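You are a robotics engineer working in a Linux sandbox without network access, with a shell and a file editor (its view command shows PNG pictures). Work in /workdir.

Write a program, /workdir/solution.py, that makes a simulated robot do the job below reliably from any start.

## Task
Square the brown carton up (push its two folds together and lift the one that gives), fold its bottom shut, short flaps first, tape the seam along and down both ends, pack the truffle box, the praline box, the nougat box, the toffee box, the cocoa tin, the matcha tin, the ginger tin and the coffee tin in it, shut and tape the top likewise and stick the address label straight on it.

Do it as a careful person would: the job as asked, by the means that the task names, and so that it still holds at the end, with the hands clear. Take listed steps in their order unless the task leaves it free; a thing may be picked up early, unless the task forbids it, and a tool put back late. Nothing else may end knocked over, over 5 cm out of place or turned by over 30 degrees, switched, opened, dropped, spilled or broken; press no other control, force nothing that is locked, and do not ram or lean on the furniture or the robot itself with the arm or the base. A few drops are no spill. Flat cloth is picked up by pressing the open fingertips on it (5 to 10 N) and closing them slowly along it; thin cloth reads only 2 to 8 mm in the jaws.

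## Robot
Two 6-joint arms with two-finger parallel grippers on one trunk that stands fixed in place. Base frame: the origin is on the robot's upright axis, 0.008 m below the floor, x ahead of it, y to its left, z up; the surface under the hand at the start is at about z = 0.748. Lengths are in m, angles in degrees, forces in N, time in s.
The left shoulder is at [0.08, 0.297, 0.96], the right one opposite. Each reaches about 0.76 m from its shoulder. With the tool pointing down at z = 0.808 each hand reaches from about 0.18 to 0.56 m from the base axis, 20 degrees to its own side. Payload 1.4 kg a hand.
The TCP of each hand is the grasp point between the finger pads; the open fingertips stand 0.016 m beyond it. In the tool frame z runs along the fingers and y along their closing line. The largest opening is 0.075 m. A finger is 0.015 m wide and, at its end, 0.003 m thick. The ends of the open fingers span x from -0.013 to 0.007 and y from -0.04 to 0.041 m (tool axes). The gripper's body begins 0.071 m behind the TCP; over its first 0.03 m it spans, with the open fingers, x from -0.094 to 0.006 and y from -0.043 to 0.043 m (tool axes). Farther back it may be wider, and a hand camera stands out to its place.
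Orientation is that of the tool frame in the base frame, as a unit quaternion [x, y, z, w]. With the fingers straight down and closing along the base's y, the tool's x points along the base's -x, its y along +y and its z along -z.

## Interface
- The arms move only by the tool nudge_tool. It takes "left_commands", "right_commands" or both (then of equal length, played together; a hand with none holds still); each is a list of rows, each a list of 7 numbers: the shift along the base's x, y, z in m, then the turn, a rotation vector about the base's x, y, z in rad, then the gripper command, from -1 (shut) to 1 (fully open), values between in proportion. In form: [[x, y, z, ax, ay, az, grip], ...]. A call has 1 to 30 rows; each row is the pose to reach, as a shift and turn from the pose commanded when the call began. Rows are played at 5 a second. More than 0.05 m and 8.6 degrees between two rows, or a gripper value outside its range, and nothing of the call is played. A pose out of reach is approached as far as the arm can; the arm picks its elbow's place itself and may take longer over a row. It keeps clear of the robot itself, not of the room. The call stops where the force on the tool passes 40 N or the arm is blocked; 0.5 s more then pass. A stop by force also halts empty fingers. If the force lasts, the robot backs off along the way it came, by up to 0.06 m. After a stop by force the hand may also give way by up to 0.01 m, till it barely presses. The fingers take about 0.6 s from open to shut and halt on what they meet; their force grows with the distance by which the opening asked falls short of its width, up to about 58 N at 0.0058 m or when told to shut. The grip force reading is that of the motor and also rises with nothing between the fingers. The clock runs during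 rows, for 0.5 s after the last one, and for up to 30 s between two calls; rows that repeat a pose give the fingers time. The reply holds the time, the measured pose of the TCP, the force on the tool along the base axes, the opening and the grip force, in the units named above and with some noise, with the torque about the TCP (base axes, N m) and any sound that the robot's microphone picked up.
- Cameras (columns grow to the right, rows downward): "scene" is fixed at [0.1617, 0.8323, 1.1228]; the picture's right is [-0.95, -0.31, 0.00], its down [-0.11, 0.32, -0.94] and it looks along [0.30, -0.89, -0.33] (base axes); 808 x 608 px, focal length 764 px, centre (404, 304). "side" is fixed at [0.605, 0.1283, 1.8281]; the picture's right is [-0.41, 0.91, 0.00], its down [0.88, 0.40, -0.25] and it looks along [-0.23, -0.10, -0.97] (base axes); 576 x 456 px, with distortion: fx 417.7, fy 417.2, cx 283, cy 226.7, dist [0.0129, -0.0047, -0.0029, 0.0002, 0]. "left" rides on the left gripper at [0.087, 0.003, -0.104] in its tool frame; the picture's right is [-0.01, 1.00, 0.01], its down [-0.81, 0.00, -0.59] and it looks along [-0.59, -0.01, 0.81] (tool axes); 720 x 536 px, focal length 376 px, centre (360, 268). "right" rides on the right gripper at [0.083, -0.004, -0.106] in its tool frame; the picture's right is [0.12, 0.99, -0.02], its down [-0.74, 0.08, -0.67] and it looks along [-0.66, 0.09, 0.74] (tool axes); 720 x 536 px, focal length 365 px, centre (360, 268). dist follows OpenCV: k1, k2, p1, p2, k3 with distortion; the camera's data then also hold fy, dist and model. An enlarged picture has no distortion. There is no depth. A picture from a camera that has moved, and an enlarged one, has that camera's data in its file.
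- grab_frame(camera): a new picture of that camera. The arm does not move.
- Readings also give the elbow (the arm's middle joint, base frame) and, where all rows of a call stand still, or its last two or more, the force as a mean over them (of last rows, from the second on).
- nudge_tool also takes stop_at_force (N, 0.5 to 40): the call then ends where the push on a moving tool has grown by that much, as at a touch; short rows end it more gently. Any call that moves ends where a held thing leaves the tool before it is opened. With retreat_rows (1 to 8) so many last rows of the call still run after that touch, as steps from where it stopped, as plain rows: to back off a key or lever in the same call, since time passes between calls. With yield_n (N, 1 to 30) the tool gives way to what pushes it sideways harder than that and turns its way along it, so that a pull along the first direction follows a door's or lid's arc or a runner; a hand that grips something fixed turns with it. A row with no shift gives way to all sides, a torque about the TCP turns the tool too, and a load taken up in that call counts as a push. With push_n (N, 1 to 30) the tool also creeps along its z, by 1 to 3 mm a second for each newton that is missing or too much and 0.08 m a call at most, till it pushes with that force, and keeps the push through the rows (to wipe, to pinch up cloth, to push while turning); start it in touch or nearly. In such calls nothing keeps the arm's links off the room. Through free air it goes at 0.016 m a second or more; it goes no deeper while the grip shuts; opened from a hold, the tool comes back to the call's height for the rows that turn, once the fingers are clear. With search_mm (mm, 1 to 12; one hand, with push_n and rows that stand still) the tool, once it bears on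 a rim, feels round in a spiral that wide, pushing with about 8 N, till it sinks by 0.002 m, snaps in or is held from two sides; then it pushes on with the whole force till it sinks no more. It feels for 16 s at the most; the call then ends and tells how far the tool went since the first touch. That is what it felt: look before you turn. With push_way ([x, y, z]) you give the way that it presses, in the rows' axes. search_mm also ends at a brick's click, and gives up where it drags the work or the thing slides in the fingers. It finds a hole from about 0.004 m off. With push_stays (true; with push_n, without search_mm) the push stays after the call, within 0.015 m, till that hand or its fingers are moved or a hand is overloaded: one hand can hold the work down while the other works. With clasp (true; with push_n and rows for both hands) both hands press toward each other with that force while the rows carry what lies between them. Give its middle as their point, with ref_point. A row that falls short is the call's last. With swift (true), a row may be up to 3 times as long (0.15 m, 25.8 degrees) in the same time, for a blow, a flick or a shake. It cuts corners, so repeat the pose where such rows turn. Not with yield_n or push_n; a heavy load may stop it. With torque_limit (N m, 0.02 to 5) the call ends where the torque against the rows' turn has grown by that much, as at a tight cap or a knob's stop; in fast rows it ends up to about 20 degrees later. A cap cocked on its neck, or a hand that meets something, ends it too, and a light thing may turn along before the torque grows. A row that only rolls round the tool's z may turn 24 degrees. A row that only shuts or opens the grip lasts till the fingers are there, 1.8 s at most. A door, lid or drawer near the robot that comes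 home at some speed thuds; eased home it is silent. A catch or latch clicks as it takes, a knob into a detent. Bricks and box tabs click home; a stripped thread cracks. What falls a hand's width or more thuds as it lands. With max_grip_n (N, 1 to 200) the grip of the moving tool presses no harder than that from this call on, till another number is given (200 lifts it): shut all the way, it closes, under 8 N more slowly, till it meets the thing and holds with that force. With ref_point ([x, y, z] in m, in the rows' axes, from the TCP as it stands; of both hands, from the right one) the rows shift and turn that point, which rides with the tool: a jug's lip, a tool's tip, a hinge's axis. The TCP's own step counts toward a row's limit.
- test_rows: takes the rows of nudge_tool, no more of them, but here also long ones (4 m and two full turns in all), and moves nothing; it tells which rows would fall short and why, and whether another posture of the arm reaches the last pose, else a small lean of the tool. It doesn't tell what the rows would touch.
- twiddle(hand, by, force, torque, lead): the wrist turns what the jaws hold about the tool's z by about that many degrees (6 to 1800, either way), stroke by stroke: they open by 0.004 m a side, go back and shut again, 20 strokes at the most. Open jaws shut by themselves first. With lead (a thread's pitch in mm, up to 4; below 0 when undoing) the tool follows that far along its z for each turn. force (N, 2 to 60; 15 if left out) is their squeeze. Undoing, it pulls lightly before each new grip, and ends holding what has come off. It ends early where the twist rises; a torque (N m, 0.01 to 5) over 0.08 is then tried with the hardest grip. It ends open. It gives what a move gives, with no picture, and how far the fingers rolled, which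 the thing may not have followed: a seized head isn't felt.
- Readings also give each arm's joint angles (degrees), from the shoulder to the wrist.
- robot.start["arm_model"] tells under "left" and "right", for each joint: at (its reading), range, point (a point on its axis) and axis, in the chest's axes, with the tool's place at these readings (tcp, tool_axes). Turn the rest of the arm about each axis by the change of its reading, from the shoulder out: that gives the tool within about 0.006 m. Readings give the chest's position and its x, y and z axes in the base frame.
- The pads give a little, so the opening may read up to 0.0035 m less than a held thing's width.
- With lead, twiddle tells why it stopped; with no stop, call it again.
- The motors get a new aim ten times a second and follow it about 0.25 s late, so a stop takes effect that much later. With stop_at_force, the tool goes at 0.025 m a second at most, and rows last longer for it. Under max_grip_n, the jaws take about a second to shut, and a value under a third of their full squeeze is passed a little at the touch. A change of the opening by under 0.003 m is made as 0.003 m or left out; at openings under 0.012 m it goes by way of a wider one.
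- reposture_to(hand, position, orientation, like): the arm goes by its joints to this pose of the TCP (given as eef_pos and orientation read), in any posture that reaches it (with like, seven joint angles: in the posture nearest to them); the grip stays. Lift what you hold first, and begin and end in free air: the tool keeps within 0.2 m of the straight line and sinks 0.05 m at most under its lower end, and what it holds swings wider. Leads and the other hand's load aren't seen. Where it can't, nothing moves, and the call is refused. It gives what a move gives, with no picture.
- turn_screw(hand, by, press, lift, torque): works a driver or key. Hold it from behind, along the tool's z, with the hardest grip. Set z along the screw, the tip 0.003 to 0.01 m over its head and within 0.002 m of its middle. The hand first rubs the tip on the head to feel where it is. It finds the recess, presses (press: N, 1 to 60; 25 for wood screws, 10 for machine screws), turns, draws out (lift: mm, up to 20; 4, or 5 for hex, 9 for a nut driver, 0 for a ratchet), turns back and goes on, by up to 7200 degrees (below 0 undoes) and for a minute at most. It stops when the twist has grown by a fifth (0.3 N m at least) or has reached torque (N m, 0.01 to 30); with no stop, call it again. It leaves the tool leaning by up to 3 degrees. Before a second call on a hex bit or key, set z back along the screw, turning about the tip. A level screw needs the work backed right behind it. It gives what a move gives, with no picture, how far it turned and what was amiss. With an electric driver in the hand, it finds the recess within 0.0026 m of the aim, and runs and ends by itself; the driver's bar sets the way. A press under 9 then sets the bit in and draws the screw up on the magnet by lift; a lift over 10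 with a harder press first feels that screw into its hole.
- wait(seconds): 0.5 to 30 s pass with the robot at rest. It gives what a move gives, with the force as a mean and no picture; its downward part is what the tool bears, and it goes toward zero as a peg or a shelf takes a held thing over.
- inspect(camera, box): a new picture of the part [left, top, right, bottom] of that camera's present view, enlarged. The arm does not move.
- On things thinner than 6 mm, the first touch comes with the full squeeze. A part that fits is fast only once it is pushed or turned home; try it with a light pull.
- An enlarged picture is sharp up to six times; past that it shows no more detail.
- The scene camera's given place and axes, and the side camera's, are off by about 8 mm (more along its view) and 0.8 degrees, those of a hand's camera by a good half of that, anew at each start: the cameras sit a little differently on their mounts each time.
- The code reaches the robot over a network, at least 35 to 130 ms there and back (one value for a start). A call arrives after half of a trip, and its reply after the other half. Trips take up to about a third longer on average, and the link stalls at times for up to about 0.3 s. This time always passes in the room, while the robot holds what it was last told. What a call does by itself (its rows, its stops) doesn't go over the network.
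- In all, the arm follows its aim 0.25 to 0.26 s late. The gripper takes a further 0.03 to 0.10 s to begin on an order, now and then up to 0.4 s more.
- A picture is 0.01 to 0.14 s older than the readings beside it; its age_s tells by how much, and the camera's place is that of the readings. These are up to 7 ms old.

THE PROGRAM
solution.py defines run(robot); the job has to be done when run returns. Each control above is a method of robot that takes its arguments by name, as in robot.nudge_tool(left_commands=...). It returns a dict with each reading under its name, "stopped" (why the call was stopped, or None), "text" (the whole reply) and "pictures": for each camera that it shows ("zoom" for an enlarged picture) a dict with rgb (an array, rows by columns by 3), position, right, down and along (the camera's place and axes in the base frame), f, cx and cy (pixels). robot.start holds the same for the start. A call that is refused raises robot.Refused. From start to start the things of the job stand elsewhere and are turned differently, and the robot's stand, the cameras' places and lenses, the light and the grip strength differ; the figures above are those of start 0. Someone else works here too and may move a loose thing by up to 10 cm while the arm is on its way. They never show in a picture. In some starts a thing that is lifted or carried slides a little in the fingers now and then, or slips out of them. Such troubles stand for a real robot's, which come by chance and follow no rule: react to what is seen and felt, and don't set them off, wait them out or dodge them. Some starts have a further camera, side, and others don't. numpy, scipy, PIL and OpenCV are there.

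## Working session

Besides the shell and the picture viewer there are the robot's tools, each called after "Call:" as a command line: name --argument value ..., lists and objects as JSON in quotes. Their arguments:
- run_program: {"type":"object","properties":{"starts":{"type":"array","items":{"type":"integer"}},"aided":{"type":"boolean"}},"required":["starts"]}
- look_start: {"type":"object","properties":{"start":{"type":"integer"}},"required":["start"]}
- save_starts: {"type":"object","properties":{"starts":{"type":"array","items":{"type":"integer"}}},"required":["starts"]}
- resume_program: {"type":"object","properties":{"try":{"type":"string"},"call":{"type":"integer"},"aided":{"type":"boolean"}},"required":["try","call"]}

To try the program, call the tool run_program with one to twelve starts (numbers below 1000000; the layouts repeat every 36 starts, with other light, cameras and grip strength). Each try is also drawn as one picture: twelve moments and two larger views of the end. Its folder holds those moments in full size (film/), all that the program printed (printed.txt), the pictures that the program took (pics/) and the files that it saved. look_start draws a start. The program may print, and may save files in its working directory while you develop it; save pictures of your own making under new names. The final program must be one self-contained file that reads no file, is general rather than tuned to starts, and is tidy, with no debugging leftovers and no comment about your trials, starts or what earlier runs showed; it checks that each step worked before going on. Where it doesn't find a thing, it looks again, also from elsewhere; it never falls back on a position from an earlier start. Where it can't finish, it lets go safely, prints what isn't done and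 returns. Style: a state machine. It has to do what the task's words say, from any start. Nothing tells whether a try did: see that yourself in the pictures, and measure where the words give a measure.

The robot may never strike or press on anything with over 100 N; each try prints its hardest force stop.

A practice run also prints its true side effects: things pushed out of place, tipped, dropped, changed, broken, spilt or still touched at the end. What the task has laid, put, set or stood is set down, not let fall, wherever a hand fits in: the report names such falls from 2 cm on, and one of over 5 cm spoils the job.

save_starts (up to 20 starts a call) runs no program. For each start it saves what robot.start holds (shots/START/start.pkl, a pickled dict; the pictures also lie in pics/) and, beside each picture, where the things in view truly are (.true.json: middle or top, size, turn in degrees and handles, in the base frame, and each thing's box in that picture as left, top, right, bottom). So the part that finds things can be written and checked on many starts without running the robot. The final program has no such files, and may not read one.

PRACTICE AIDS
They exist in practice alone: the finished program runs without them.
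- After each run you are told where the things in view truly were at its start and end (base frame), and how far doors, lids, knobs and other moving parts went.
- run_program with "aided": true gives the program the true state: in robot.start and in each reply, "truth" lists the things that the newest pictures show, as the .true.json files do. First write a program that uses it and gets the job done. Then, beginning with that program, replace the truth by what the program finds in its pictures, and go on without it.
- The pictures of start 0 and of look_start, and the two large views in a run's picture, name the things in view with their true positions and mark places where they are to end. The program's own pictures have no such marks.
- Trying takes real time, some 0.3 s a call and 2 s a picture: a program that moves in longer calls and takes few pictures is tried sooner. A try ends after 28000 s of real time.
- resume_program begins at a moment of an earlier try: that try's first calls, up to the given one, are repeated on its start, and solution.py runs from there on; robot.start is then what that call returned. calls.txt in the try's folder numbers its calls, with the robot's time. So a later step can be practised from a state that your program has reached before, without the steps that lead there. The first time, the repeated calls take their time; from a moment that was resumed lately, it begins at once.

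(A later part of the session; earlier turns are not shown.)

View /workdir/runs/133_start635/film.png

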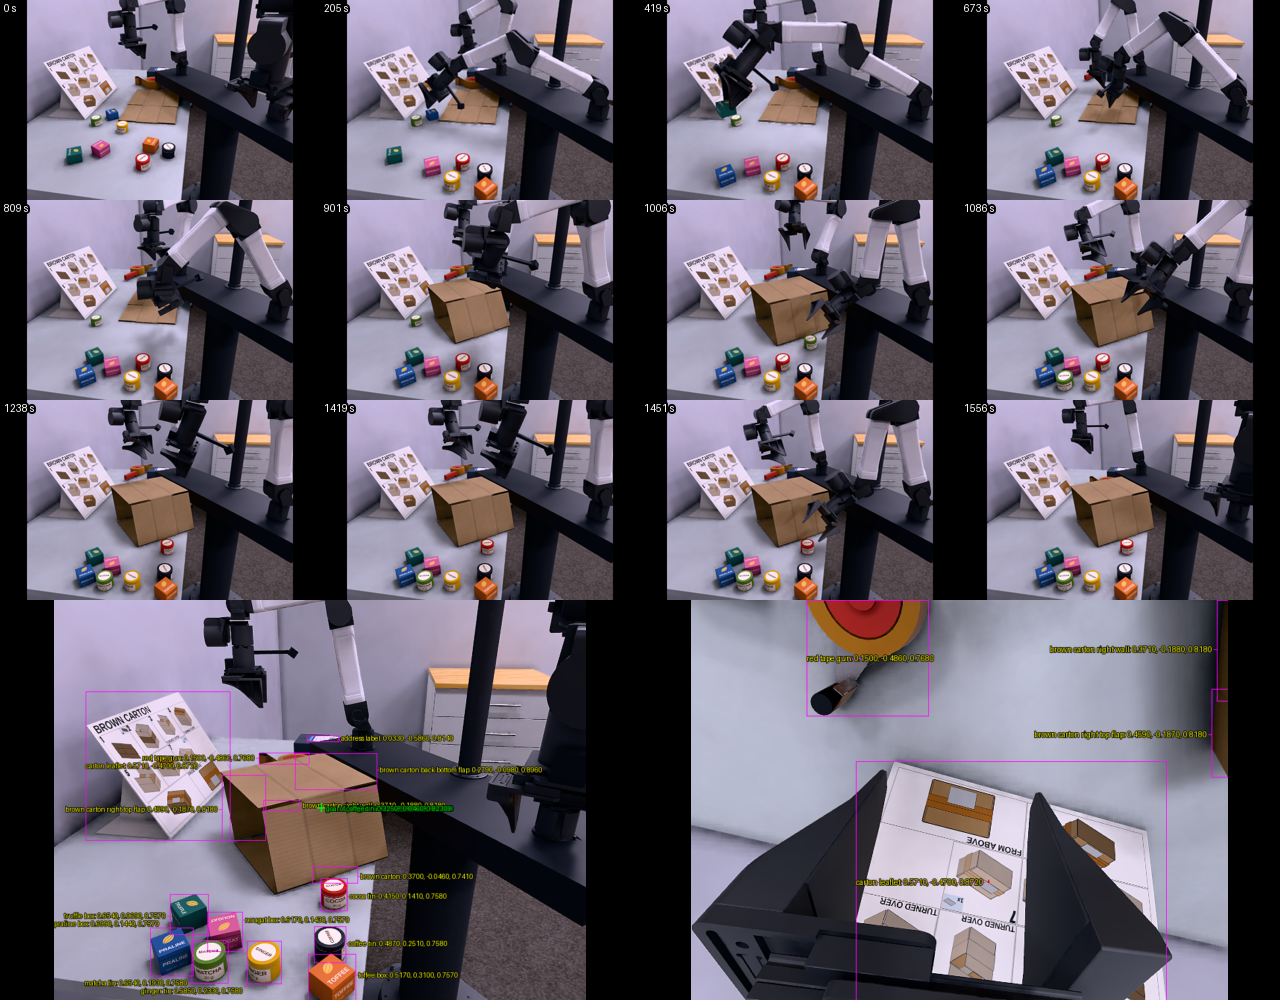

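```bash
cd /workdir && cat dev/u.py dev/spy.py; sed -n '/^class View/,/^class Solid/p' src/3_see.py
```

```text
import os; os.environ['OPENBLAS_NUM_THREADS']='1'
import glob, pickle, time, json, sys
from PIL import Image
for f in sorted(glob.glob('/workdir/src/[0-9]*.py')): exec(compile(open(f).read(), f, 'exec'))
np.set_printoptions(precision=3, suppress=True, linewidth=170)
SURVEYED=[1,2,4,7,9,10,11,13,14,15,16,17]
def start_of(n): return pickle.load(open(f'/workdir/shots/{n}/start.pkl','rb'))
def arms_of(n):
    s=start_of(n); return [Arm(h,s['arm_model'][h],s) for h in ('left','right')]
def survey_views(n, arms, names=None, run='059'):
    d=f'/workdir/runs/{run}_start{n}/'; out=[]
    for c in pickle.load(open(d+'log.pkl','rb')):
        if c['cam']=='side' or not c['name'] or (names and c['name'] not in names): continue
        for a,r in zip(arms,c['arms']): a.read_pose,a.read_q,a.width=Pose(r['p'],r['R']),r['q'],r['w']
        v=View(dict(c,rgb=np.array(Image.open(d+c['name']+'.png').convert('RGB'))),arms,{a.name:a for a in arms}.get(c['cam'])); v.name=c['name']; out.append(v)
    return out
def truth_of(n): return pickle.load(open(f'/workdir/runs/059_start{n}/truth.pkl','rb'))
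def grid(ims, cols, path='/tmp/g.png'):
    h=max(i.shape[0] for i in ims); w=max(i.shape[1] for i in ims)
    ims=[np.pad(i,((0,h-i.shape[0]),(0,w-i.shape[1]),(0,0))) for i in ims]; ims+=[ims[0]*0]*(-len(ims)%cols)
    cv2.imwrite(path,np.vstack([np.hstack(ims[i:i+cols]) for i in range(0,len(ims),cols)]))
def drawn(found, w=400, crop=False):
    m,off,pl=found; v=m.view; im=v.rgb[:,:,::-1]; o=np.zeros(2)
    if crop:
        c=(m.pixels.max(0)+m.pixels.min(0))/2; r=max((m.pixels.max(0)-m.pixels.min(0))*(.5,.67))+15; o=c-(r,r*.75)
        im=cv2.getRectSubPix(np.ascontiguousarray(im),(int(2*r),int(1.5*r)),tuple(map(float,c))); o=c-(np.array(im.shape[1::-1])-1)/2
    s=w/im.shape[1]; im=cv2.resize(im,None,fx=s,fy=s,interpolation=cv2.INTER_AREA if s<1 else cv2.INTER_CUBIC)
    for p,f,t in zip((m.pixels-o+.5)*s-.5,off,pl):
        cv2.circle(im,tuple(np.round(p*8).astype(int).tolist()),9,(0,255,0) if t>.4 and abs(f)<1.5 else (0,0,255) if t>.4 else (255,0,0),-1,cv2.LINE_AA,3)
    cv2.putText(im,getattr(v,'name',''),(3,14),0,.5,(0,255,255),1); return im
def show(fits, cols=3, w=500, crop=False):
    grid([drawn(f,w,crop) for fit in (fits if isinstance(fits,list) else [fits]) for f in fit.found],cols)
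def calibrated(n):
    x=pickle.load(open('/workdir/dev/cal.pkl','rb'))[n]; arms=arms_of(n)
    arms[0].calibrate(x[4:19]); arms[1].calibrate(x[19:34]); V=survey_views(n,arms)
    for v in V:
        if not v.arm: v.pose=v.given@twist(x[34:])
    T=truth_of(n); t=T['brown carton']; G=flat(x[:3],x[3])@flat(vec(*t['centre'])-Z*BOARD/2,t['yaw']).inv()
    return arms,V,x,{k:flat(G@t['centre'],t['yaw']) for k,t in T.items() if 'yaw' in t and 'centre' in t}
exec(compile(open('/workdir/dev/spy.py').read(),'/workdir/dev/spy.py','exec'))
def state(run,n=None):
    d='/workdir/runs/%s_start%s/'%tuple(run.split('_')); n=n or int(open(d+'index.txt').read().split('\n')[-2].split()[0]); return load(d+'s%d.pkl'%n)
def view(run,name):
    d,T=load('/workdir/runs/%s_start%s/v/%s.pkl'%(*run.split('_'),name)); v=View.__new__(View); v.__dict__.update(d); v.rgb=cv2.imdecode(d['rgb'],1); v.truth=T; return v
def why(arm,pose,blocks,opening=.045,hand=None):
    q,m=arm.solve(pose); S=Space(arm.chain,hand_balls(opening) if hand is None else hand,blocks); c,r=arm.chain.balls(q,S.hand); r=r+S.slack
    g=sorted(((b.distance(c[0,3:])-r[3:]).min(),i,int((b.distance(c[0,3:])-r[3:]).argmin())+3-len(arm.chain.link)) for i,b in enumerate(S.blocks))[:2]
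    return 'm%.0f q%s '%(m,np.degrees(q).round().astype(int))+' '.join('gap%.0f blk%s ball%d'%(a*1e3,mm(S.blocks[i].pose.p),k) for a,i,k in g)
def unfolded(v,c,px=2000):
    """picture of left wall, top and right wall laid flat"""
    s,y=np.meshgrid(np.arange(-.225,.225,1/px),np.arange(.085,-.085,-1/px)); h=LONG/2+BOARD
    P=c.pose@np.column_stack([np.clip(s,-h,h).ravel(),y.ravel(),(BOARD-np.maximum(np.abs(s)-h,0)).ravel()])
    uv=v.project(P)[0] if isinstance(v.project(P),tuple) else v.project(P)
    im=cv2.remap(v.rgb[:,:,::-1],uv[:,:2].reshape(*s.shape,2).astype(np.float32),None,cv2.INTER_LINEAR)
    for k in (-h-.05,-h,h,h+.05): cv2.line(im,(int((k+.225)*px),0),(int((k+.225)*px),25),(255,255,0),1); cv2.line(im,(int((k+.225)*px),im.shape[0]),(int((k+.225)*px),im.shape[0]-25),(255,255,0),1)
    return im
def truths(run):
    f=open('/workdir/runs/%s_start%s/truths.pkl'%tuple(run.split('_')),'rb'); out={}
    while True:
        try: n,t,a=pickle.load(f); out[n]=(t,a)
        except EOFError: return out
def inside(run, calls, n0=None):
    job=state(run,n0); T=truths(run); last={}
    for n in calls:
        if n not in T: continue
        t,a=T[n]; job.truth=t; m,yaw,*_=job.true_carton(); C=flat((*m[:2],job.table.z),yaw).inv()
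        p=C@job.left.chain.pose(a[0][0]); s='%d tip%s z%s'%(n,mm(p@TIP),np.round(p.R[:2,2]*57).astype(int))
        for g in job.goods:
            k=t.get(g.name); q=C@(job.G@vec(*k['centre']))
            if abs(q[0])<.12 and abs(q[1])<.09:
                d=' %s%s y%.0f t%.0f'%(g.name[:4],mm(q),wrap(k.get('yaw',0)-yaw,90),k.get('tilt',0))
                if d!=last.get(g.name): s+=d; last[g.name]=d
        print(s)
def labels(run, a, b):
    job=state(run); T=truths(run); last=None
    for n in range(a,b):
        if n not in T: continue
        job.truth=t=T[n][0]; m,yaw,*_=job.true_carton(); k=t['address label']
        s='%s y%.0f t%.0f z%s'%(mm(flat((*m[:2],job.table.z),yaw).inv()@(job.G@vec(*k['centre']))),wrap(k['yaw']+90-yaw,180),k['tilt'],mm(vec(*k['foot_top_z'])+job.G.p[2]-job.table.z))
        if s!=last: print(n,s); last=s
def stows(run):
    import re
    job=state(run); T=truths(run); L=open('/workdir/runs/%s_start%s/trace.txt'%tuple(run.split('_'))).read().split('\n')
    N=[(int(l.split()[0][1:]),l.split()[2]) for l in L if l]
    def at(n):
        job.truth=T[n][0]; m,yaw,*_=job.true_carton(); return flat((*m[:2],job.table.z),yaw)
    for i,(n,w) in enumerate(N):
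        if w=='stow.lower' and not N[i-1][1].endswith(('lower','lower.settle')):
            e=next((k for k,v in N[i:] if v.endswith(('release','recover'))),n); a=N[i-1][0]; C0,C1=at(a),at(e)
            tip=lambda k,C: C.inv()@job.left.chain.pose(T[k][1][0][0])
            p=tip(e,C1)
            print(n,'top',mm((tip(a,C0)@TIP)[:2]),'down',mm(tip(n,C0)@TIP),'end',mm(p@TIP),'z',np.round(p.R[:2,2]*57).astype(int),'cam%+d'%np.sign(p.R[0,0]),'pushed',mm((C0.inv()@C1.p)[:2]),'%.0f'%(C1.yaw-C0.yaw),'age',a-min(T[a][0][k]['n'] for k in ('brown carton','brown carton back wall')))
def fits_of(run):
    class U(pickle.Unpickler):
        def persistent_load(s,k): return globals()[k]
    f=open('/workdir/runs/%s_start%s/fits.pkl'%tuple(run.split('_')),'rb'); out=[]
    while True:
        try: out.append(U(f).load())
        except EOFError: return out
def cfit(views,guess,z):
    def carton(x): return guess.changed(None, x[4], **dict(zip(guess.folds, x[5:]))).placed(x[:3], x[3], guess.lying)
    fit = Fit(lambda x: carton(x).solids(), [*guess.middle[:2], z, guess.pose.yaw, guess.corner, *guess.folds.values()],[.02, .02, .002, 8, .01 if guess.closed else 12, 6, 6, 6, 6], views, (36, 24, 16, 10, 6, 4, 3))
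    return fit
def jumps(run):
    job=state(run); T=truths(run); last={}
    W={int(l.split()[0][1:]):l.split()[2] for l in open('/workdir/runs/%s_start%s/trace.txt'%tuple(run.split('_')))}
    for n in sorted(T):
        t,a=T[n]
        for k,v in t.items():
            if not k.endswith(('box','tin','gun','label')) or v['n']!=n: continue
            c=job.G@vec(*v['centre']); H=[arm.chain.pose(x[0]) for arm,x in zip(job.arms,a)]; i=int(norm(H[1].p-c)<norm(H[0].p-c)); d=norm(H[i].p-c)
            up=v['foot_top_z'][0]+job.G.p[2]-job.table.z>.02; rel=H[i].inv()@c
            if k in last:
                n0,c0,d0,up0,rel0=last[k]
                if not up and not up0 and norm(c-c0)>.012: print(run,n0,n,W.get(n),k,'moved',mm(c-c0),'hand at %.0f->%.0f'%(d0*1e3,d*1e3))
                if up and up0 and max(d,d0)<(.09 if 'gun' in k else .025) and norm(rel-rel0)>.005 and 'label' not in k: print(run,n0,n,W.get(n),k,'slid',mm(rel-rel0))
            last[k]=(n,c,d,up,rel)
def bends(run,side):
    T=truths(run); job=state(run); L=[l.split() for l in open('/workdir/runs/%s_start%s/trace.txt'%tuple(run.split('_')))]
    seq=[]
    for l in L+[['#0','','']]:
        n=int(l[0][1:])
        if l[2].endswith('.bend'):
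            job.truth=T[n][0]; m,yaw,_,_,f,_=job.true_carton(); i=int(l[3][0]=='r'); C=flat(m+Z*WALL/2,yaw).inv(); p=C@job.arms[i].chain.pose(T[n][1][i][0])
            seq.append((n,p,f,l[3][0]))
        elif seq:
            y=(seq[0][1]@TIP)[1]
            if (y>.06 if side=='back' else y<-.06):
                s=np.sign(y); p=seq[0][1]
                print(run,seq[0][0],seq[0][3],'x%.0f'%((p@TIP)[0]*1e3),'z',np.round(p.R[:2,2]*57).astype(int),'cam',np.round(p.R[:2,0]*(1,s),1),' '.join('%.0f:%.0f,%.0f'%(f[side],((p@TIP)[1]*s-.08+.08*sin(f[side]))*1e3,((p@TIP)[2]-.08*cos(f[side]))*1e3) for n,p,f,_ in seq[:-1]))
            seq=[]
def packed(run,n):
    job=state(run,n); t=job.truth; m,yaw,*_=job.true_carton(); C=flat((*m[:2],job.table.z),yaw).inv()
    print(run,n,' '.join('%s%s%s%s'%(g.name[:3],mm(C@(job.G@vec(*t[g.name]['centre']))),'y%.0f'%wrap(t[g.name].get('yaw',0)-yaw,90)*g.square,'t%.0f'%t[g.name]['tilt']*(t[g.name].get('tilt',0)>2))+'?'*(n-t[g.name]['n']>8) for g in job.goods))
def placings(run):
    import re
    d='/workdir/runs/%s_start%s/'%tuple(run.split('_')); T=truths(run); L=open(d+'trace.txt').read().split('\n'); S=[int(l.split()[0]) for l in open(d+'index.txt')]; out=[]
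    for i,l in enumerate(L):
        if 'stow.release' in l:
            n=int(l.split()[0][1:]); j=state(run,min(k for k in S if k>n)); j0=state(run,max(k for k in S if k<n)); k=sum(g.packed for g in j0.goods)
            g=next((a for a,b in zip(j.goods,j0.goods) if a.packed and not b.packed),None)
            if not g: continue
            j.truth=T[n-2][0]; m,yaw,*_=j.true_carton(); C=flat((*m[:2],j.table.z),yaw).inv(); tip=j.left.chain.pose(T[n-2][1][0][0])@TIP; c=lambda t:j.G@vec(*t[g.name]['centre'])
            out.append('%+.0f:tip%.0f cart%+.0f grip%+.0f =%.0f'%tuple(1e3*vec(PLACES[k][1],(j.carton.pose.inv()@tip)[0],(C@j.carton.pose.p)[0],(C@c(j.truth)-C@tip)[0],(C@c(T[n+1][0]))[0])))
    print(run,' | '.join(out[:6]))
def tape_checks(pat):
    import re
    for f in sorted(glob.glob('/workdir/runs/%s/log.txt'%pat)):
        run=f.split('/')[-2].replace('_start','_')
        for m in re.finditer(r'#(\d+) bare (\d+)',open(f).read()):
            n=int(m[1]); job=state(run,n); yield run,n,int(m[2]),job,[v for v in job.views if v.arm]+[view(run,'%dr'%n)]
def end_patch(job,views,side,px=1100):
    c=job.carton; y,z=np.meshgrid(np.arange(-.07,.07,1/px),np.arange(.005,-.07,-1/px)); P=c.pose@np.column_stack([np.full(y.size,side*(LONG/2+BOARD)),y.ravel(),z.ravel()])
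    v=max(views,key=lambda v:unit(v.pose.p-P.mean(0))@c.pose.R[:,0]*side)
    return np.clip(v.colours(v.project(P).reshape(*y.shape,2))*170,0,255).astype(np.uint8)[:,:,::-1].copy()
def true_c(job,truth,guess):
    job.truth=truth; job.carton=guess; m,yaw,_,corner,f,_=job.true_carton(); return guess.changed(None,corner,**f).placed(vec(*m[:2],job.table.z),yaw,guess.lying)
def sightings(pat):
    """(run, n, views with fitted cameras, fitted carton, true folds) of each see"""
    import re
    for f in sorted(glob.glob('/workdir/runs/%s/log.txt'%pat)):
        run=f.split('/')[-2].replace('_start','_')
        for m in re.finditer(r'#(\d+) see (\S+) \((\S+),(\S+),\S+\) y(\S+) UP c(\d+) f(\S+) \| T.* t(\d+) c\d+ f([-\d/]+)',open(f).read()):
            yield run,int(m[1]),float(m[2]),[float(k) for k in m.groups()[2:6]],[float(k) for k in m[7].split('/')],[float(k) for k in m[9].split('/')]
def refit(run,n,pose,folds,F={}):
    if run not in F: F.clear(); F[run]=fits_of(run)
    names,guess,z,*_=[k for k in F[run] if k[0][-1]=='%ds'%n][0]
    V=[view(run,k) for k in names]; V[-1].doubt=V[-1].doubt*len(V)
    g=guess.changed(None,pose[3],**dict(zip(guess.folds,folds))).placed(vec(pose[0]/1e3,pose[1]/1e3,z),pose[2])
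    fit=cfit(V,g,z); x=fit.x
    for v in V: v.pose=fit.cameras[v]
    return V,g.changed(None,x[4],**dict(zip(g.folds,x[5:]))).placed(x[:3],x[3]),fit
def cropped(v,c,w=400):
    p=v.project(c.changed(right=0).points()); m=(p.max(0)+p.min(0))/2; r=max(p.max(0)-p.min(0))*.52
    return cv2.resize(cv2.getRectSubPix(np.ascontiguousarray(v.rgb[:,:,::-1]),(int(2*r),int(2*r)),tuple(map(float,m))),(w,w),interpolation=cv2.INTER_CUBIC)
def bend_calls(pat):
    for f in sorted(glob.glob('/workdir/runs/%s/trace.txt'%pat)):
        run=f.split('/')[-2].replace('_start','_'); last=0
        for l in open(f):
            l=l.split(); n=int(l[0][1:])
            if l[2].endswith('.bend'):
                if n>last+3 and os.path.exists(f[:-9]+'v/%ds.pkl'%(n-1)): yield run,n,l[3][0],l[4]
                last=n
def shoves(pat):
    import re
    out={}
    for f in sorted(glob.glob('/workdir/runs/%s/trace.txt'%pat)):
        run=f.split('/')[-2].replace('_start','_'); seq=[]
        for l in list(open(f))+['#0 0 x']:
            w=l.split()
            if w[2].endswith('.bend'):
                m=re.search(r'T\((\S+),(\S+),(\S+)\) y(\S+) t\S+ c\S+ f([-\d/]+)',l)
                if m: seq.append((int(w[0][1:]),vec(*map(float,m.groups()[:4])),vec(*map(float,m[5].split('/'))),int(w[4].split(',')[-1][:-1])))
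            elif seq and 'stand_back' not in w[2]:
                P=np.array([s[1] for s in seq]); F=np.array([s[2] for s in seq]); i=(F.max(0)-F[0]).argmax(); d=np.linalg.norm(np.diff(P[:,:2],axis=0),axis=1)
                if len(d):
                    k=d.argmax()
                    out.setdefault((('right','left','front','back')[i],bool(P[0,2]<90)),[]).append('%s#%d max%.0f end%.0f d%.0f/%.0f'%(run[4:],seq[0][0],F[:,i].max(),F[-1,i],norm(P[-1,:2]-P[0,:2]),P[-1,3]-P[0,3])+(' [%d/%d f%.0f>%.0f %.0f]'%(k+1,len(d),F[k,i],F[k+1,i],d[k]) if d[k]>7 else ''))
                seq=[]
    for k in sorted(out): print(k,' | '.join(out[k]))
def gun_offsets(pat):
    import re
    for f in sorted(glob.glob('/workdir/runs/%s/log.txt'%pat)):
        run=f.split('/')[-2].replace('_start','_'); txt=open(f).read(); last=None
        for m in re.finditer(r'#(\d+) slip (\S+)',txt):
            try: T=view(run,m[1]+'r').truth
            except Exception: continue
            g=T['red tape gun']
            if g['centre'][2]<.85: last=m[2]; continue
            a,b=vec(*T['brown carton']['centre']),vec(*T['brown carton back wall']['centre']); yaw=-45+wrap(T['brown carton']['yaw']+45,180)
            lat=(vec(*g['centre'])-(a+b)/2)@heading(yaw+90); d=math.sin(math.radians(10))*math.tan(math.radians(wrap(g['yaw']-yaw,180)))
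            res=re.search(r'bare \d|tape: [\w ]*',txt[m.end():])
            yield run,int(m[1]),last,m[2],lat*1e3,math.degrees(d),(lat-.1422*d)*1e3,res and res[0]
< truncated lines 215-305 >
...s, k): return cv2.imdecode(np.frombuffer(k, np.uint8), 1) if isinstance(k, bytes) else globals()[k]
    return U(open(path, 'rb')).load()


shout = print
if '__file__' not in globals() or 'dev' not in __file__:
    def print(*a, **k): shout(*a, file=open('log.txt', 'a'))


def mm(v): return '(' + ','.join('%.0f' % (k * 1e3) for k in v) + ')'


Thing.upset = False


class Spy(Job):
    LOUD, doubts, unknown, near_enough, gun_taken = (), 0, [], {}, None

    def __init__(s, robot):
        s.n, s.truth, s.G, s.t, s.cpu = 0, {}, Pose(), 0, time.process_time()
        s.note(robot.start)
        super().__init__(robot)

    def note(s, r):
        s.t = r.get('time', s.t)
        s.truth.update({t['name']: dict(t, n=s.n) for t in r.get('truth') or []})

    def call(s, name, **k):
        s.n += 1
        r = super().call(name, **k); s.note(r)
        if name == 'nudge_tool':
            s.extra += [l for l in r['text'].split('\n') if not (l.startswith(('left_', 'right_', 'chest', 'time', 'stops so far')) or 'joints allow' in l)]
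            open('truths.pkl', 'ab').write(pickle.dumps((s.n, s.truth, [(a.q, a.width, a.force, a.nominal.solve(Pose(a.command.p + k[a.name + '_commands'][-1][:3], Rotation.from_rotvec(k[a.name + '_commands'][-1][3:6]).as_matrix() @ a.command.R))[0] + a.errors[:6] if a.name + '_commands' in k else None, a.bias) for a in s.arms])))
        return r

    def play(s, rows, **k):
        s.extra = []
        stopped = super().play(rows, **k)
        who = [f.name for f in traceback.extract_stack()[:-1] if f.name not in ('play', 'go', 'call', 'follow', 'move', 'approach')][-2:]
        line = '#%d %.0fs %s ' % (s.n, s.t, '.'.join(who)) + ' '.join(
            '%s%s e%s F%s w%.0f' % (a.name[0], mm(a.pose @ a.aim.at - Z * (s.table.z if s.table else 0)), mm(-a.lag()), mm(a.force / 1e3), a.width * 1e3)
            for a in rows) + ' | ' + s.carton_truth() + (' !! %s %s' % (stopped or '', s.extra) if s.extra or stopped else '')
        open('trace.txt', 'a').write(line + '\n')
        if stopped or any('rip' not in e for e in s.extra): print('  !!', s.n, '.'.join(who), stopped, [e[:90] for e in s.extra])
        return stopped

    def true_carton(s):
        T, c = s.truth, s.carton
        if c is None or 'brown carton back wall' not in T: return None
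        middle = s.G @ ((vec(*T['brown carton']['centre']) + T['brown carton back wall']['centre']) / 2)
        flaps = [t for k, t in T.items() if k.endswith('flap')]
        yaw = c.pose.yaw + wrap(T['brown carton']['yaw'] + s.G.yaw - c.pose.yaw, 180)
        c = c.placed(vec(*middle[:2], s.table.z), yaw, c.lying)
        near = {k: min(flaps, key=lambda t: norm(s.G @ vec(*t['pivot']) - c.hinge(k)[0].p)) for k in c.folds}
        return middle, yaw, T['brown carton']['tilt'], T['brown carton left wall']['now'], {k: t['now'] for k, t in near.items()}, near

    def carton_truth(s):
        try:
            middle, yaw, tilt, corner, folds, _ = s.true_carton()
            return 'T%s y%.0f t%.0f c%.0f f%s' % (mm(middle - Z * s.table.z), yaw, tilt, corner, '/'.join('%.0f' % f for f in folds.values())) + '?' * (s.n - min(s.truth[k]['n'] for k in ('brown carton', 'brown carton back wall', 'brown carton left wall')) > 3)
        except Exception:
            return ''

    def look(s, arm=None):
        view = super().look(arm); view.name = '%d%s' % (s.n, arm.name[0] if arm else 's')
        d = dict(view.__dict__, rgb=cv2.imencode('.png', view.rgb, [cv2.IMWRITE_PNG_COMPRESSION, 1])[1], arm=arm and arm.name)
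        os.makedirs('v', exist_ok=True); open('v/%s.pkl' % view.name, 'wb').write(dumps((d, s.truth)))
        return view

    def calibrate(s):
        views = super().calibrate()
        t = s.truth.get('brown carton')
        if t:
            s.G = flat(s.carton.foot, s.carton.pose.yaw) @ flat((vec(*t['centre']) + s.truth['brown carton back wall']['centre']) / 2 * (1, 1, 0) + Z * t['foot_top_z'][0], t['yaw']).inv()
            print('gauge', mm(s.G @ s.carton.foot - s.carton.foot), '%.1f' % s.G.yaw)
        return views

    def true_pose(s, thing):
        t = s.truth.get({'tape gun': 'red tape gun', 'label feeder': 'address label'}.get(thing.name, thing.name))
        return t and flat(s.G @ vec(*t['centre']), t.get('yaw', 0) + s.G.yaw + 90 * (thing is s.feeder))

    def compare(s, thing, limit=0):
        t = s.true_pose(thing)
        if t and thing.pose:
            d, a = (thing.pose.p - t.p)[:2], 0 if isinstance(thing, Tin) else wrap(thing.pose.yaw - t.yaw, 90 if isinstance(thing, Box) else 360)
            if norm(d) > limit or abs(a) > limit * 1e3: print('  #%d %s off %s %.0f' % (s.n, thing.name, mm(d), a))

    def find(s, thing, views, allowed=True):
        r = super().find(thing, views, allowed)
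        if allowed is True: s.compare(thing, .008) if r else print('  not found', thing.name)
        return r

    def review_goods(s):
        was = [g.pose for g in s.goods]; r = super().review_goods()
        for g, p in zip(s.goods, was):
            if g.pose is not p: print('  #%d MOVED %s by %s' % (s.n, g.name, mm(g.pose.p - p.p))); s.compare(g)
        return r

    def confirm(s, thing, arm):
        try: return super().confirm(thing, arm)
        finally: s.compare(thing, .004)

    def fit_carton(s, views, guess, *a, **k):
        r = super().fit_carton(views, guess, *a, **k)
        open('fits.pkl', 'ab').write(dumps(([v.name for v in views], guess, s.table.z, s.G, s.truth, s.state)))
        s.fitted = max(getattr(s, 'fitted', (0, 0, 0)), (s.n, *r[:2]), key=lambda k: k[:2])
        return r

    def seen(s, tag):
        _, share, c = s.fitted
        print('  #%d %s %.2f %s y%.0f %s c%.0f f%s | %s' % (s.n, tag, share, mm(c.middle - Z * s.table.z), c.pose.yaw, 'LY' if c.lying else 'UP', c.corner,
                                                          '/'.join('%.0f' % f for f in c.folds.values()), s.carton_truth()))

    def see_carton(s, *others):
        try: return super().see_carton(*others)
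        finally: s.seen('see')

    def confirm_carton(s, *a, **k):
        try: return super().confirm_carton(*a, **k)
        except Trouble:
            s.seen('CONF'); raise

    def see_roller(s):
        r = super().see_roller(); print('  #%d slip' % s.n, mm(s.right.grip @ r - Gun.ROLLER)); return r

    def bare_spots(s):
        r = super().bare_spots(); print('  #%d bare %d facing %.2f' % (s.n, r, unit(s.right.pose @ s.mounts[s.right].p - s.carton.hinge('right')[0].p) @ s.carton.pose.R[:, 0])); return r

    def course(s):
        print('  places', [mm(p.foot[:2]) + '%.0f' % p.pose.yaw for p in s.places]); return super().course()

    def step(s):
        was = s.state
        super().step(); s.keep()
        print('= %s -> %s #%d %.0fs cpu%.0f' % (was, s.state, s.n, s.t, time.process_time() - s.cpu), flush=True)
        if UNTIL(s): s.state = None

    def keep(s):
        robot, s.robot = s.robot, None
        open('s%d.pkl' % s.n, 'wb').write(dumps(s)); s.robot = robot
        open('index.txt', 'a').write('%d %.2f %.4f %.4f\n' % (s.n, s.t, *s.left.read_pose.p[:2]))


def resumed(robot):
    """RESUME = folder pattern, e.g. '105_start4[46]'. Takes the last state saved before the resumed call."""
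    r, found = robot.start, []
    for d in glob.glob('/workdir/runs/' + RESUME):
        calls = [(abs(float(l.split()[1]) - r['time']), int(l.split()[0])) for l in open(d + '/calls.txt') if l[0].isdigit()]
        dt, call = min(calls, key=lambda k: (round(k[0], 2), -k[1]))
        n = max((k for k in (int(l.split()[0]) for l in open(d + '/index.txt')) if k <= call), default=None)
        if n and dt < 25:
            job = load(d + '/s%d.pkl' % n)
            found.append((norm(np.array(job.left.model['tcp']) - r['arm_model']['left']['tcp']) + norm(np.array(job.right.model['tcp']) - r['arm_model']['right']['tcp']) + dt * 1e-3 if 'arm_model' in r else dt, d, n, job))
    _, d, n, job = min(found, key=lambda k: k[0])
    job.robot, job.cpu = robot, time.process_time(); job.note(r); job.heard = []
    for a in job.arms:
        was = a.read_pose; a.read(r)
        if norm(was.p - a.read_pose.p) > .003: a.restart(); a.adrift = True
    shout('resumed', d[14:], n)
    return job


def run(robot):
    job = resumed(robot) if robot.start['time'] > 1 else Spy(robot)
    HOOK(job)
    try: job.run()
    except Exception as e:
        print(traceback.format_exc()); shout('CRASH', repr(e))
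    shout('done', job.done, dict(job.failures), job.n)


def HOOK(job): pass
def UNTIL(job): return False
RESUME = 0
class View:
    """A picture, balanced on the grey table, and its camera (x right, y down, z along)."""
    COARSE, GLARING = 6, 250

    def __init__(self, data, arms, arm=None):
        rgb, self.f, self.centre = np.asarray(data['rgb'], np.uint8), data['f'], vec(data['cx'], data['cy']) - .5
        if data.get('dist') is not None:
            K, plain = (np.array([[self.f, 0, self.centre[0]], [0, fy, self.centre[1]], [0, 0, 1]]) for fy in (data['fy'], self.f))
            rgb = cv2.undistort(rgb, K, np.array(data['dist']), None, plain)
        self.rgb, self.size = cv2.GaussianBlur(rgb, (0, 0), .7), vec(*rgb.shape[1::-1])
        self.given = self.pose = Pose(data['position'], frame(data['along'], vec(*data['right'])))
        self.arm, self.doubt = arm, np.repeat([.0015, .004], 3)
        if arm:
            self.read_q, self.mount = arm.read_q, arm.read_pose.inv() @ self.given
            self.pose = arm.camera(self.read_q, self.mount)
        (self.gain, self.glares), self.covered = self.balance(), self.cover(arms)

    def balance(self):
        """The gain of each channel, and whether the table is off the picture's scale."""
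        few = self.rgb[::self.COARSE, ::self.COARSE].reshape(-1, 3).astype(np.float32)
        glares = (few.min(1) > self.GLARING).mean() > .15
        few = few[(few.max(1) < self.GLARING) & (few.max(1) > .5 * np.percentile(few.max(1), 85))]
        tints, grey, white = chroma(few), np.zeros(2), 170
        for width in (.25, .12, .06, .04):
            near = np.linalg.norm(tints - grey, axis=1) < width
            if near.sum() > 150:
                grey, white = np.median(tints[near], 0), np.median(few[near, 1])
        return (np.exp([-grey[0], 0, -grey[1]]) / (300 if glares else white)).astype(np.float32), glares

    def lattice(self):
        return np.stack(np.meshgrid(*(np.arange(0, n, self.COARSE) for n in self.size)), -1)

    def cover(self, arms):
        """A coarse picture of how far along each ray an arm is met."""
        rays = self.rays(self.lattice()).astype(np.float32)
        rays /= np.linalg.norm(rays, axis=2, keepdims=True)
        covered = np.full(rays.shape[:2], 9, np.float32)
        for arm in arms:
            centres, radii = arm.chain.balls(arm.q, arm.hand())
            for centre, radius in zip(centres[0] - self.pose.p, radii + (.002 if arm is self.arm else .006)):
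                far = norm(centre)
                if centre @ self.pose.R[:, 2] > .04 and far > radius:
                    np.minimum(covered, far, covered, where=rays @ centre.astype(np.float32) > math.sqrt(far ** 2 - radius ** 2))
        return covered

    def hide_behind(self, solids):
        """Count what lies behind these solids as covered, too."""
        rays = self.rays(self.lattice())
        far = np.min([solid.met(self.pose.p, rays) for solid in solids], 0) * np.linalg.norm(rays, axis=2)
        self.covered = np.minimum(self.covered, cv2.erode(np.minimum(far, 9), np.ones((3, 3))))

    def project(self, points, pose=None):
        pose = pose or self.pose
        q = (points - pose.p) @ pose.R
        return q[..., :2] / np.maximum(q[..., 2:], .002) * self.f + self.centre

    def rays(self, pixels, pose=None):
        flat_rays = (pixels - self.centre) / self.f
        return np.concatenate([flat_rays, np.ones_like(flat_rays[..., :1])], -1) @ (pose or self.pose).R.T

    def shows(self, points, pixels):
        """Which points lie in the picture and are not covered."""
        inside = ((pixels >= 3) & (pixels <= self.size - 4)).all(-1)
        column, row = np.moveaxis(np.rint(np.where(inside[..., None], pixels, 0) / self.COARSE - .1).astype(int), -1, 0)
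        return inside & (self.covered[row, column] > np.linalg.norm(points - self.pose.p, axis=-1))

    def colours(self, pixels):
        """Balanced colours. Off the picture's scale, red is taken to lead as it does in brown, and grey to be white."""
        rgb = sample(self.rgb, pixels).astype(np.float32)
        red, green, blue = np.moveaxis(rgb, -1, 0)
        glaring = np.minimum(red, np.minimum(green, blue)) > self.GLARING
        np.maximum(red, green + .6 * (green - blue), red, where=red > self.GLARING)
        return np.maximum(rgb * self.gain, glaring[..., None] * np.float32(1.14))


# ---------------------------------------------------------------- seeking things on the table

CELL = .005
CELLS = np.moveaxis(np.mgrid[-20:220, -180:160, :1][..., 0], 0, -1) * CELL


def votes(views, colour, height):
    """A map of the table: how much the pictures agree on this colour at this height."""
    points, total, count = CELLS + Z * height, 0, .5
    for view in views:
        pixels = view.project(points)
        seen = view.shows(points, pixels)
        total, count = total + colour.likeness(view.colours(pixels)) * seen, count + seen
    return (total / count).astype(np.float32)


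def seek(probes, yaws, allowed=True):
    """The place, turn and score at which probes (a map, points, a weight) add up to most."""
    best = (None, 0, -np.inf)
    for yaw in yaws:
        score = 0
        for table, points, weight in probes:
            cells = np.rint(np.asarray(points)[:, :2] @ rot(Z, yaw)[:2, :2].T / CELL).astype(int)
            n = np.abs(cells).max()
            kernel = np.zeros((2 * n + 1, 2 * n + 1), np.float32)
            np.add.at(kernel, tuple(cells.T + n), weight / len(cells))
            score = score + cv2.filter2D(table, -1, kernel, borderType=cv2.BORDER_CONSTANT)
        score = np.where(allowed, score, -9)
        cell = np.unravel_index(score.argmax(), score.shape)
        if score[cell] > best[2]:
            best = (CELLS[cell], yaw, float(score[cell]))
    return best


def oblong(x0, x1, y0, y1):
    return np.array([(x0, y0), (x1, y0), (x1, y1), (x0, y1)])


def disc(x, y, radius, n=20):
    return np.array([(x + radius * cos(a), y + radius * sin(a)) for a in np.arange(n) * 360 / n])


def line(a, b):
    return np.linspace(a, b, int(math.dist(a, b) / CELL) + 1, endpoint=False)


def border(outline):
    """Points along an outline."""
    return np.vstack([line(a, b) for a, b in zip(outline, np.roll(outline, -1, 0))])


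def filled(outline):
    """Points all over a convex outline."""
    middle = outline.mean(0)
    return np.vstack([border(middle + (outline - middle) * s) for s in (.2, .4, .6, .8, 1)])


# ---------------------------------------------------------------- fitting shapes to pictures

class Solid:
```

```bash
cd /workdir && ls -d runs/*_start23 runs/*_start59 runs/*_start383 runs/*_start419 runs/*_start527 runs/*_start563 2>/dev/null; for r in 132_start59 132_start23; do echo "== $r"; grep -v "^= \| slip " runs/$r/log.txt | cut -c1-150 | head -70; done
```

```text
runs/114_start23
runs/118_start23
runs/122_start23
runs/131_start23
runs/132_start23
runs/132_start59
== 132_start59
gauge (-9,-3,4) 0.8
  not found label feeder
  not found tape gun
  places ['(430,-130)-46', '(325,-25)-120', '(505,-85)-41']
  #59 coffee tin off (2,-4) 0
  #72 toffee box off (2,-6) -1
  #88 ginger tin off (2,-8) 0
  #102 nougat box off (-4,-10) -4
  #118 praline box off (-1,-8) -0
  #132 truffle box off (1,-9) -1
  #139 matcha tin off (7,-3) 0
  places ['(430,-130)-46', '(340,-70)-120', '(505,-85)-41']
  places ['(430,-130)-46', '(325,-10)-120', '(505,-85)-41']
  #171 tape gun off (-4,2) -2
  #194 see 1.19 (266,-237,7) y-126 LY c2 f0/-1/-0/-0 | T(268,-237,7) y-126 t0 c2 f-0/0/0/0
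  #206 see 1.30 (360,-163,6) y-88 LY c2 f0/-1/-0/-1 | T(359,-164,7) y-87 t0 c2 f0/0/0/0
  #227 see 1.18 (354,-111,73) y-87 LY c61 f2/-1/0/-1 | T(353,-111,74) y-86 t0 c61 f0/0/0/0
  #239 see 1.20 (437,-46,78) y-100 LY c72 f2/-1/2/-2 | T(436,-43,80) y-100 t0 c72 f0/0/0/0
  #256 see 1.08 (423,-123,131) y-47 UP c67 f0/1/1/-2 | T(421,-125,132) y-45 t90 c67 f0/0/0/-1?
  #273 see 1.12 (434,-134,130) y-47 UP c93 f1/-0/3/-2 | T(430,-132,132) y-46 t90 c93 f1/0/0/-1?
  #297 see 1.13 (451,-158,130) y-42 UP c88 f63/-0/3/-3 | T(449,-157,132) y-41 t90 c88 f59/-0/0/-2?
  #320 see 1.08 (437,-138,131) y-43 UP c87 f63/67/2/-3 | T(434,-137,132) y-43 t90 c88 f59/66/-0/-2?
  !! 329 fold.crease None ['stopped in row 1 (right hand): the held thing left the tool; the commanded pose is now the']
  !! 332 fold.crease None ['stopped in row 1 (right hand): the held thing left the tool; the commanded pose is now the']
  #338 see 1.12 (437,-139,131) y-41 UP c87 f93/66/2/-4 | T(434,-137,132) y-40 t90 c88 f104/66/-0/-2?
  !! 348 fold.crease None ['stopped in row 2 (right hand): the held thing left the tool; the commanded pose is now the']
  #354 see 1.12 (436,-138,131) y-42 UP c88 f93/93/2/-3 | T(435,-136,132) y-41 t90 c88 f96/96/-0/-2?
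  #373 see 1.14 (423,-156,131) y-42 UP c89 f92/93/48/-3 | T(422,-156,132) y-41 t90 c88 f96/90/46/-2?
  #395 see 1.18 (416,-185,131) y-41 UP c89 f92/93/47/42 | T(414,-188,132) y-40 t90 c88 f96/90/45/41?
  #398 tape gun off (-9,1) -1
  !! 441 cut_tape.press_roller None ['heard: snap']
  #457 see 1.21 (417,-187,130) y-41 UP c88 f90/90/90/91 | T(415,-188,132) y-40 t90 c88 f96/91/90/90?
  #459 bare 0 facing 0.42
  #463 nougat box off (-2,-5) -0
  #477 praline box off (-3,-3) -10
  #493 matcha tin off (-6,-11) 0
  #509 truffle box off (2,-6) 0
  #515 truffle box off (2,-9) -0
gather: the left hand does not reach [0.671 0.029 0.765]
  #522 see 1.25 (418,-188,130) y-41 UP c88 f90/90/90/91 | T(415,-188,132) y-40 t90 c88 f96/91/90/90?
  #535 truffle box off (2,-8) -1
  #551 see 1.23 (418,-188,130) y-41 UP c88 f90/90/90/91 | T(415,-188,132) y-40 t90 c88 f96/91/90/90?
  #566 see 1.10 (432,-127,130) y-74 UP c88 f90/90/91/91 | T(430,-126,133) y-74 t90 c88 f95/91/90/90?
  #581 see 1.15 (458,-123,83) y-72 LY c90 f-2/2/3/1 | T(482,-115,150) y-71 t180 c88 f0/-1/1/1?
  #606 see 0.96 (322,-8,54) y-119 UP c90 f1/0/3/-0 | T(452,-77,94) y-119 t90 c88 f90/90/1/90?
set_up: the carton is not to be made out
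  #621 see 0.99 (321,-8,54) y-119 UP c90 f1/-0/3/-1 | T(452,-77,94) y-119 t90 c88 f90/90/1/90?
  #690 praline box off (3,-5) -2
  #705 praline box off (1,-4) 1
  #735 truffle box off (4,-7) -0
  #753 truffle box off (-0,-2) -6
  #808 cocoa tin off (2,-4) 0
  #836 ginger tin off (4,-4) 0
  #863 matcha tin off (3,-8) 0
pack: the left hand does not reach [0.556 0.06  0.833]
  #878 see 0.91 (320,-9,54) y-119 UP c90 f3/-1/3/-1 | T(320,-11,53) y-119 t90 c88 f0/-1/1/1?
take_stock: the carton is not to be made out
  #893 see 0.91 (320,-8,54) y-119 UP c90 f2/-1/3/-0 | T(320,-11,53) y-119 t90 c88 f0/-1/1/1?
take_stock: the carton is not to be made out
  #908 see 0.91 (320,-8,54) y-119 UP c90 f2/-0/3/-1 | T(320,-11,53) y-119 t90 c88 f0/-1/1/1?
take_stock: the carton is not to be made out
  #923 see 0.91 (320,-7,54) y-119 UP c90 f2/-0/3/-0 | T(320,-11,53) y-119 t90 c88 f0/-1/1/1?
take_stock: the carton is not to be made out
  #938 see 0.90 (320,-7,54) y-119 UP c90 f2/-0/3/-1 | T(320,-11,53) y-119 t90 c88 f0/-1/1/1?
take_stock: the carton is not to be made out
Not done: packing the goods, folding its top, taping its top, sticking the label on, putting the tape gun back.
== 132_start23
gauge (-11,-4,8) 0.7
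  not found label feeder
  not found tape gun
  #43 truffle box off (-1,-6) -13
  not found label feeder
  not found label feeder
  #53 label feeder off (-6,6) -1
  not found tape gun
  not found tape gun
  not found tape gun
  not found tape gun
  places ['(430,-130)-46', '(340,-40)-120', '(505,-85)-41']
  #70 coffee tin off (4,-5) 0
  #82 toffee box off (1,-10) -1
  #98 ginger tin off (-5,-10) 0
  #114 nougat box off (-14,-14) -3
prepare: the nougat box has shifted
  #122 see 1.07 (272,-228,7) y-126 LY c3 f-0/-0/-1/0 | T(266,-238,7) y-126 t0 c2 f-0/0/0/0
  not found tape gun
  #138 MOVED nougat box by (16,6,-1)
  #138 nougat box off (2,-8) -1
  #138 MOVED toffee box by (8,21,-1)
  #138 toffee box off (13,9) -1
  #138 MOVED coffee tin by (9,17,-0)
  #138 coffee tin off (12,12) 0
  places ['(430,-130)-46', '(325,5)-120', '(505,-85)-41']
  #141 nougat box off (-9,-14) -4
prepare: something lies where the nougat box is to go
  #164 see 1.10 (269,-234,6) y-126 LY c2 f0/1/-3/1 | T(266,-238,7) y-126 t0 c2 f-0/0/0/0?
  #174 MOVED nougat box by (8,-12,-0)
  #174 nougat box off (-1,-11) -1
  #174 MOVED coffee tin by (13,-2,-0)
  #174 coffee tin off (9,12) 0
  places ['(430,-130)-46', '(340,-100)-120', '(505,-85)-41']
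  #177 nougat box off (2,-5) -1
  #192 praline box off (-4,-5) 1
prepare: something lies where the praline box is to go
  #217 see 1.09 (267,-235,7) y-126 LY c3 f0/2/-2/1 | T(266,-238,7) y-126 t0 c2 f-0/0/0/0?
  #227 MOVED ginger tin by (58,55,-0)
  #227 ginger tin off (3,-5) 0
  places ['(430,-130)-46', '(325,-85)-120', '(505,-85)-41']
  #230 praline box off (-7,4) -8
prepare: the praline box has shifted
  #237 see 1.08 (269,-232,7) y-126 LY c3 f0/4/-2/2 | T(266,-238,7) y-126 t0 c2 f-0/0/0/0
  #246 MOVED praline box by (13,0,0)
  #246 praline box off (5,5) -1
  #246 MOVED cocoa tin by (-3,-10,-0)
  #246 cocoa tin off (0,-13) 0
  places ['(430,-130)-46', '(325,-85)-120', '(505,-85)-41']
  #264 cocoa tin off (2,-8) 0
  #286 truffle box off (2,-7) 1
prepare: the truffle box was not where it had been
Not done: squaring the carton, folding its bottom, taping its bottom, packing the goods, folding its top, taping its top, sticking the label on.
```

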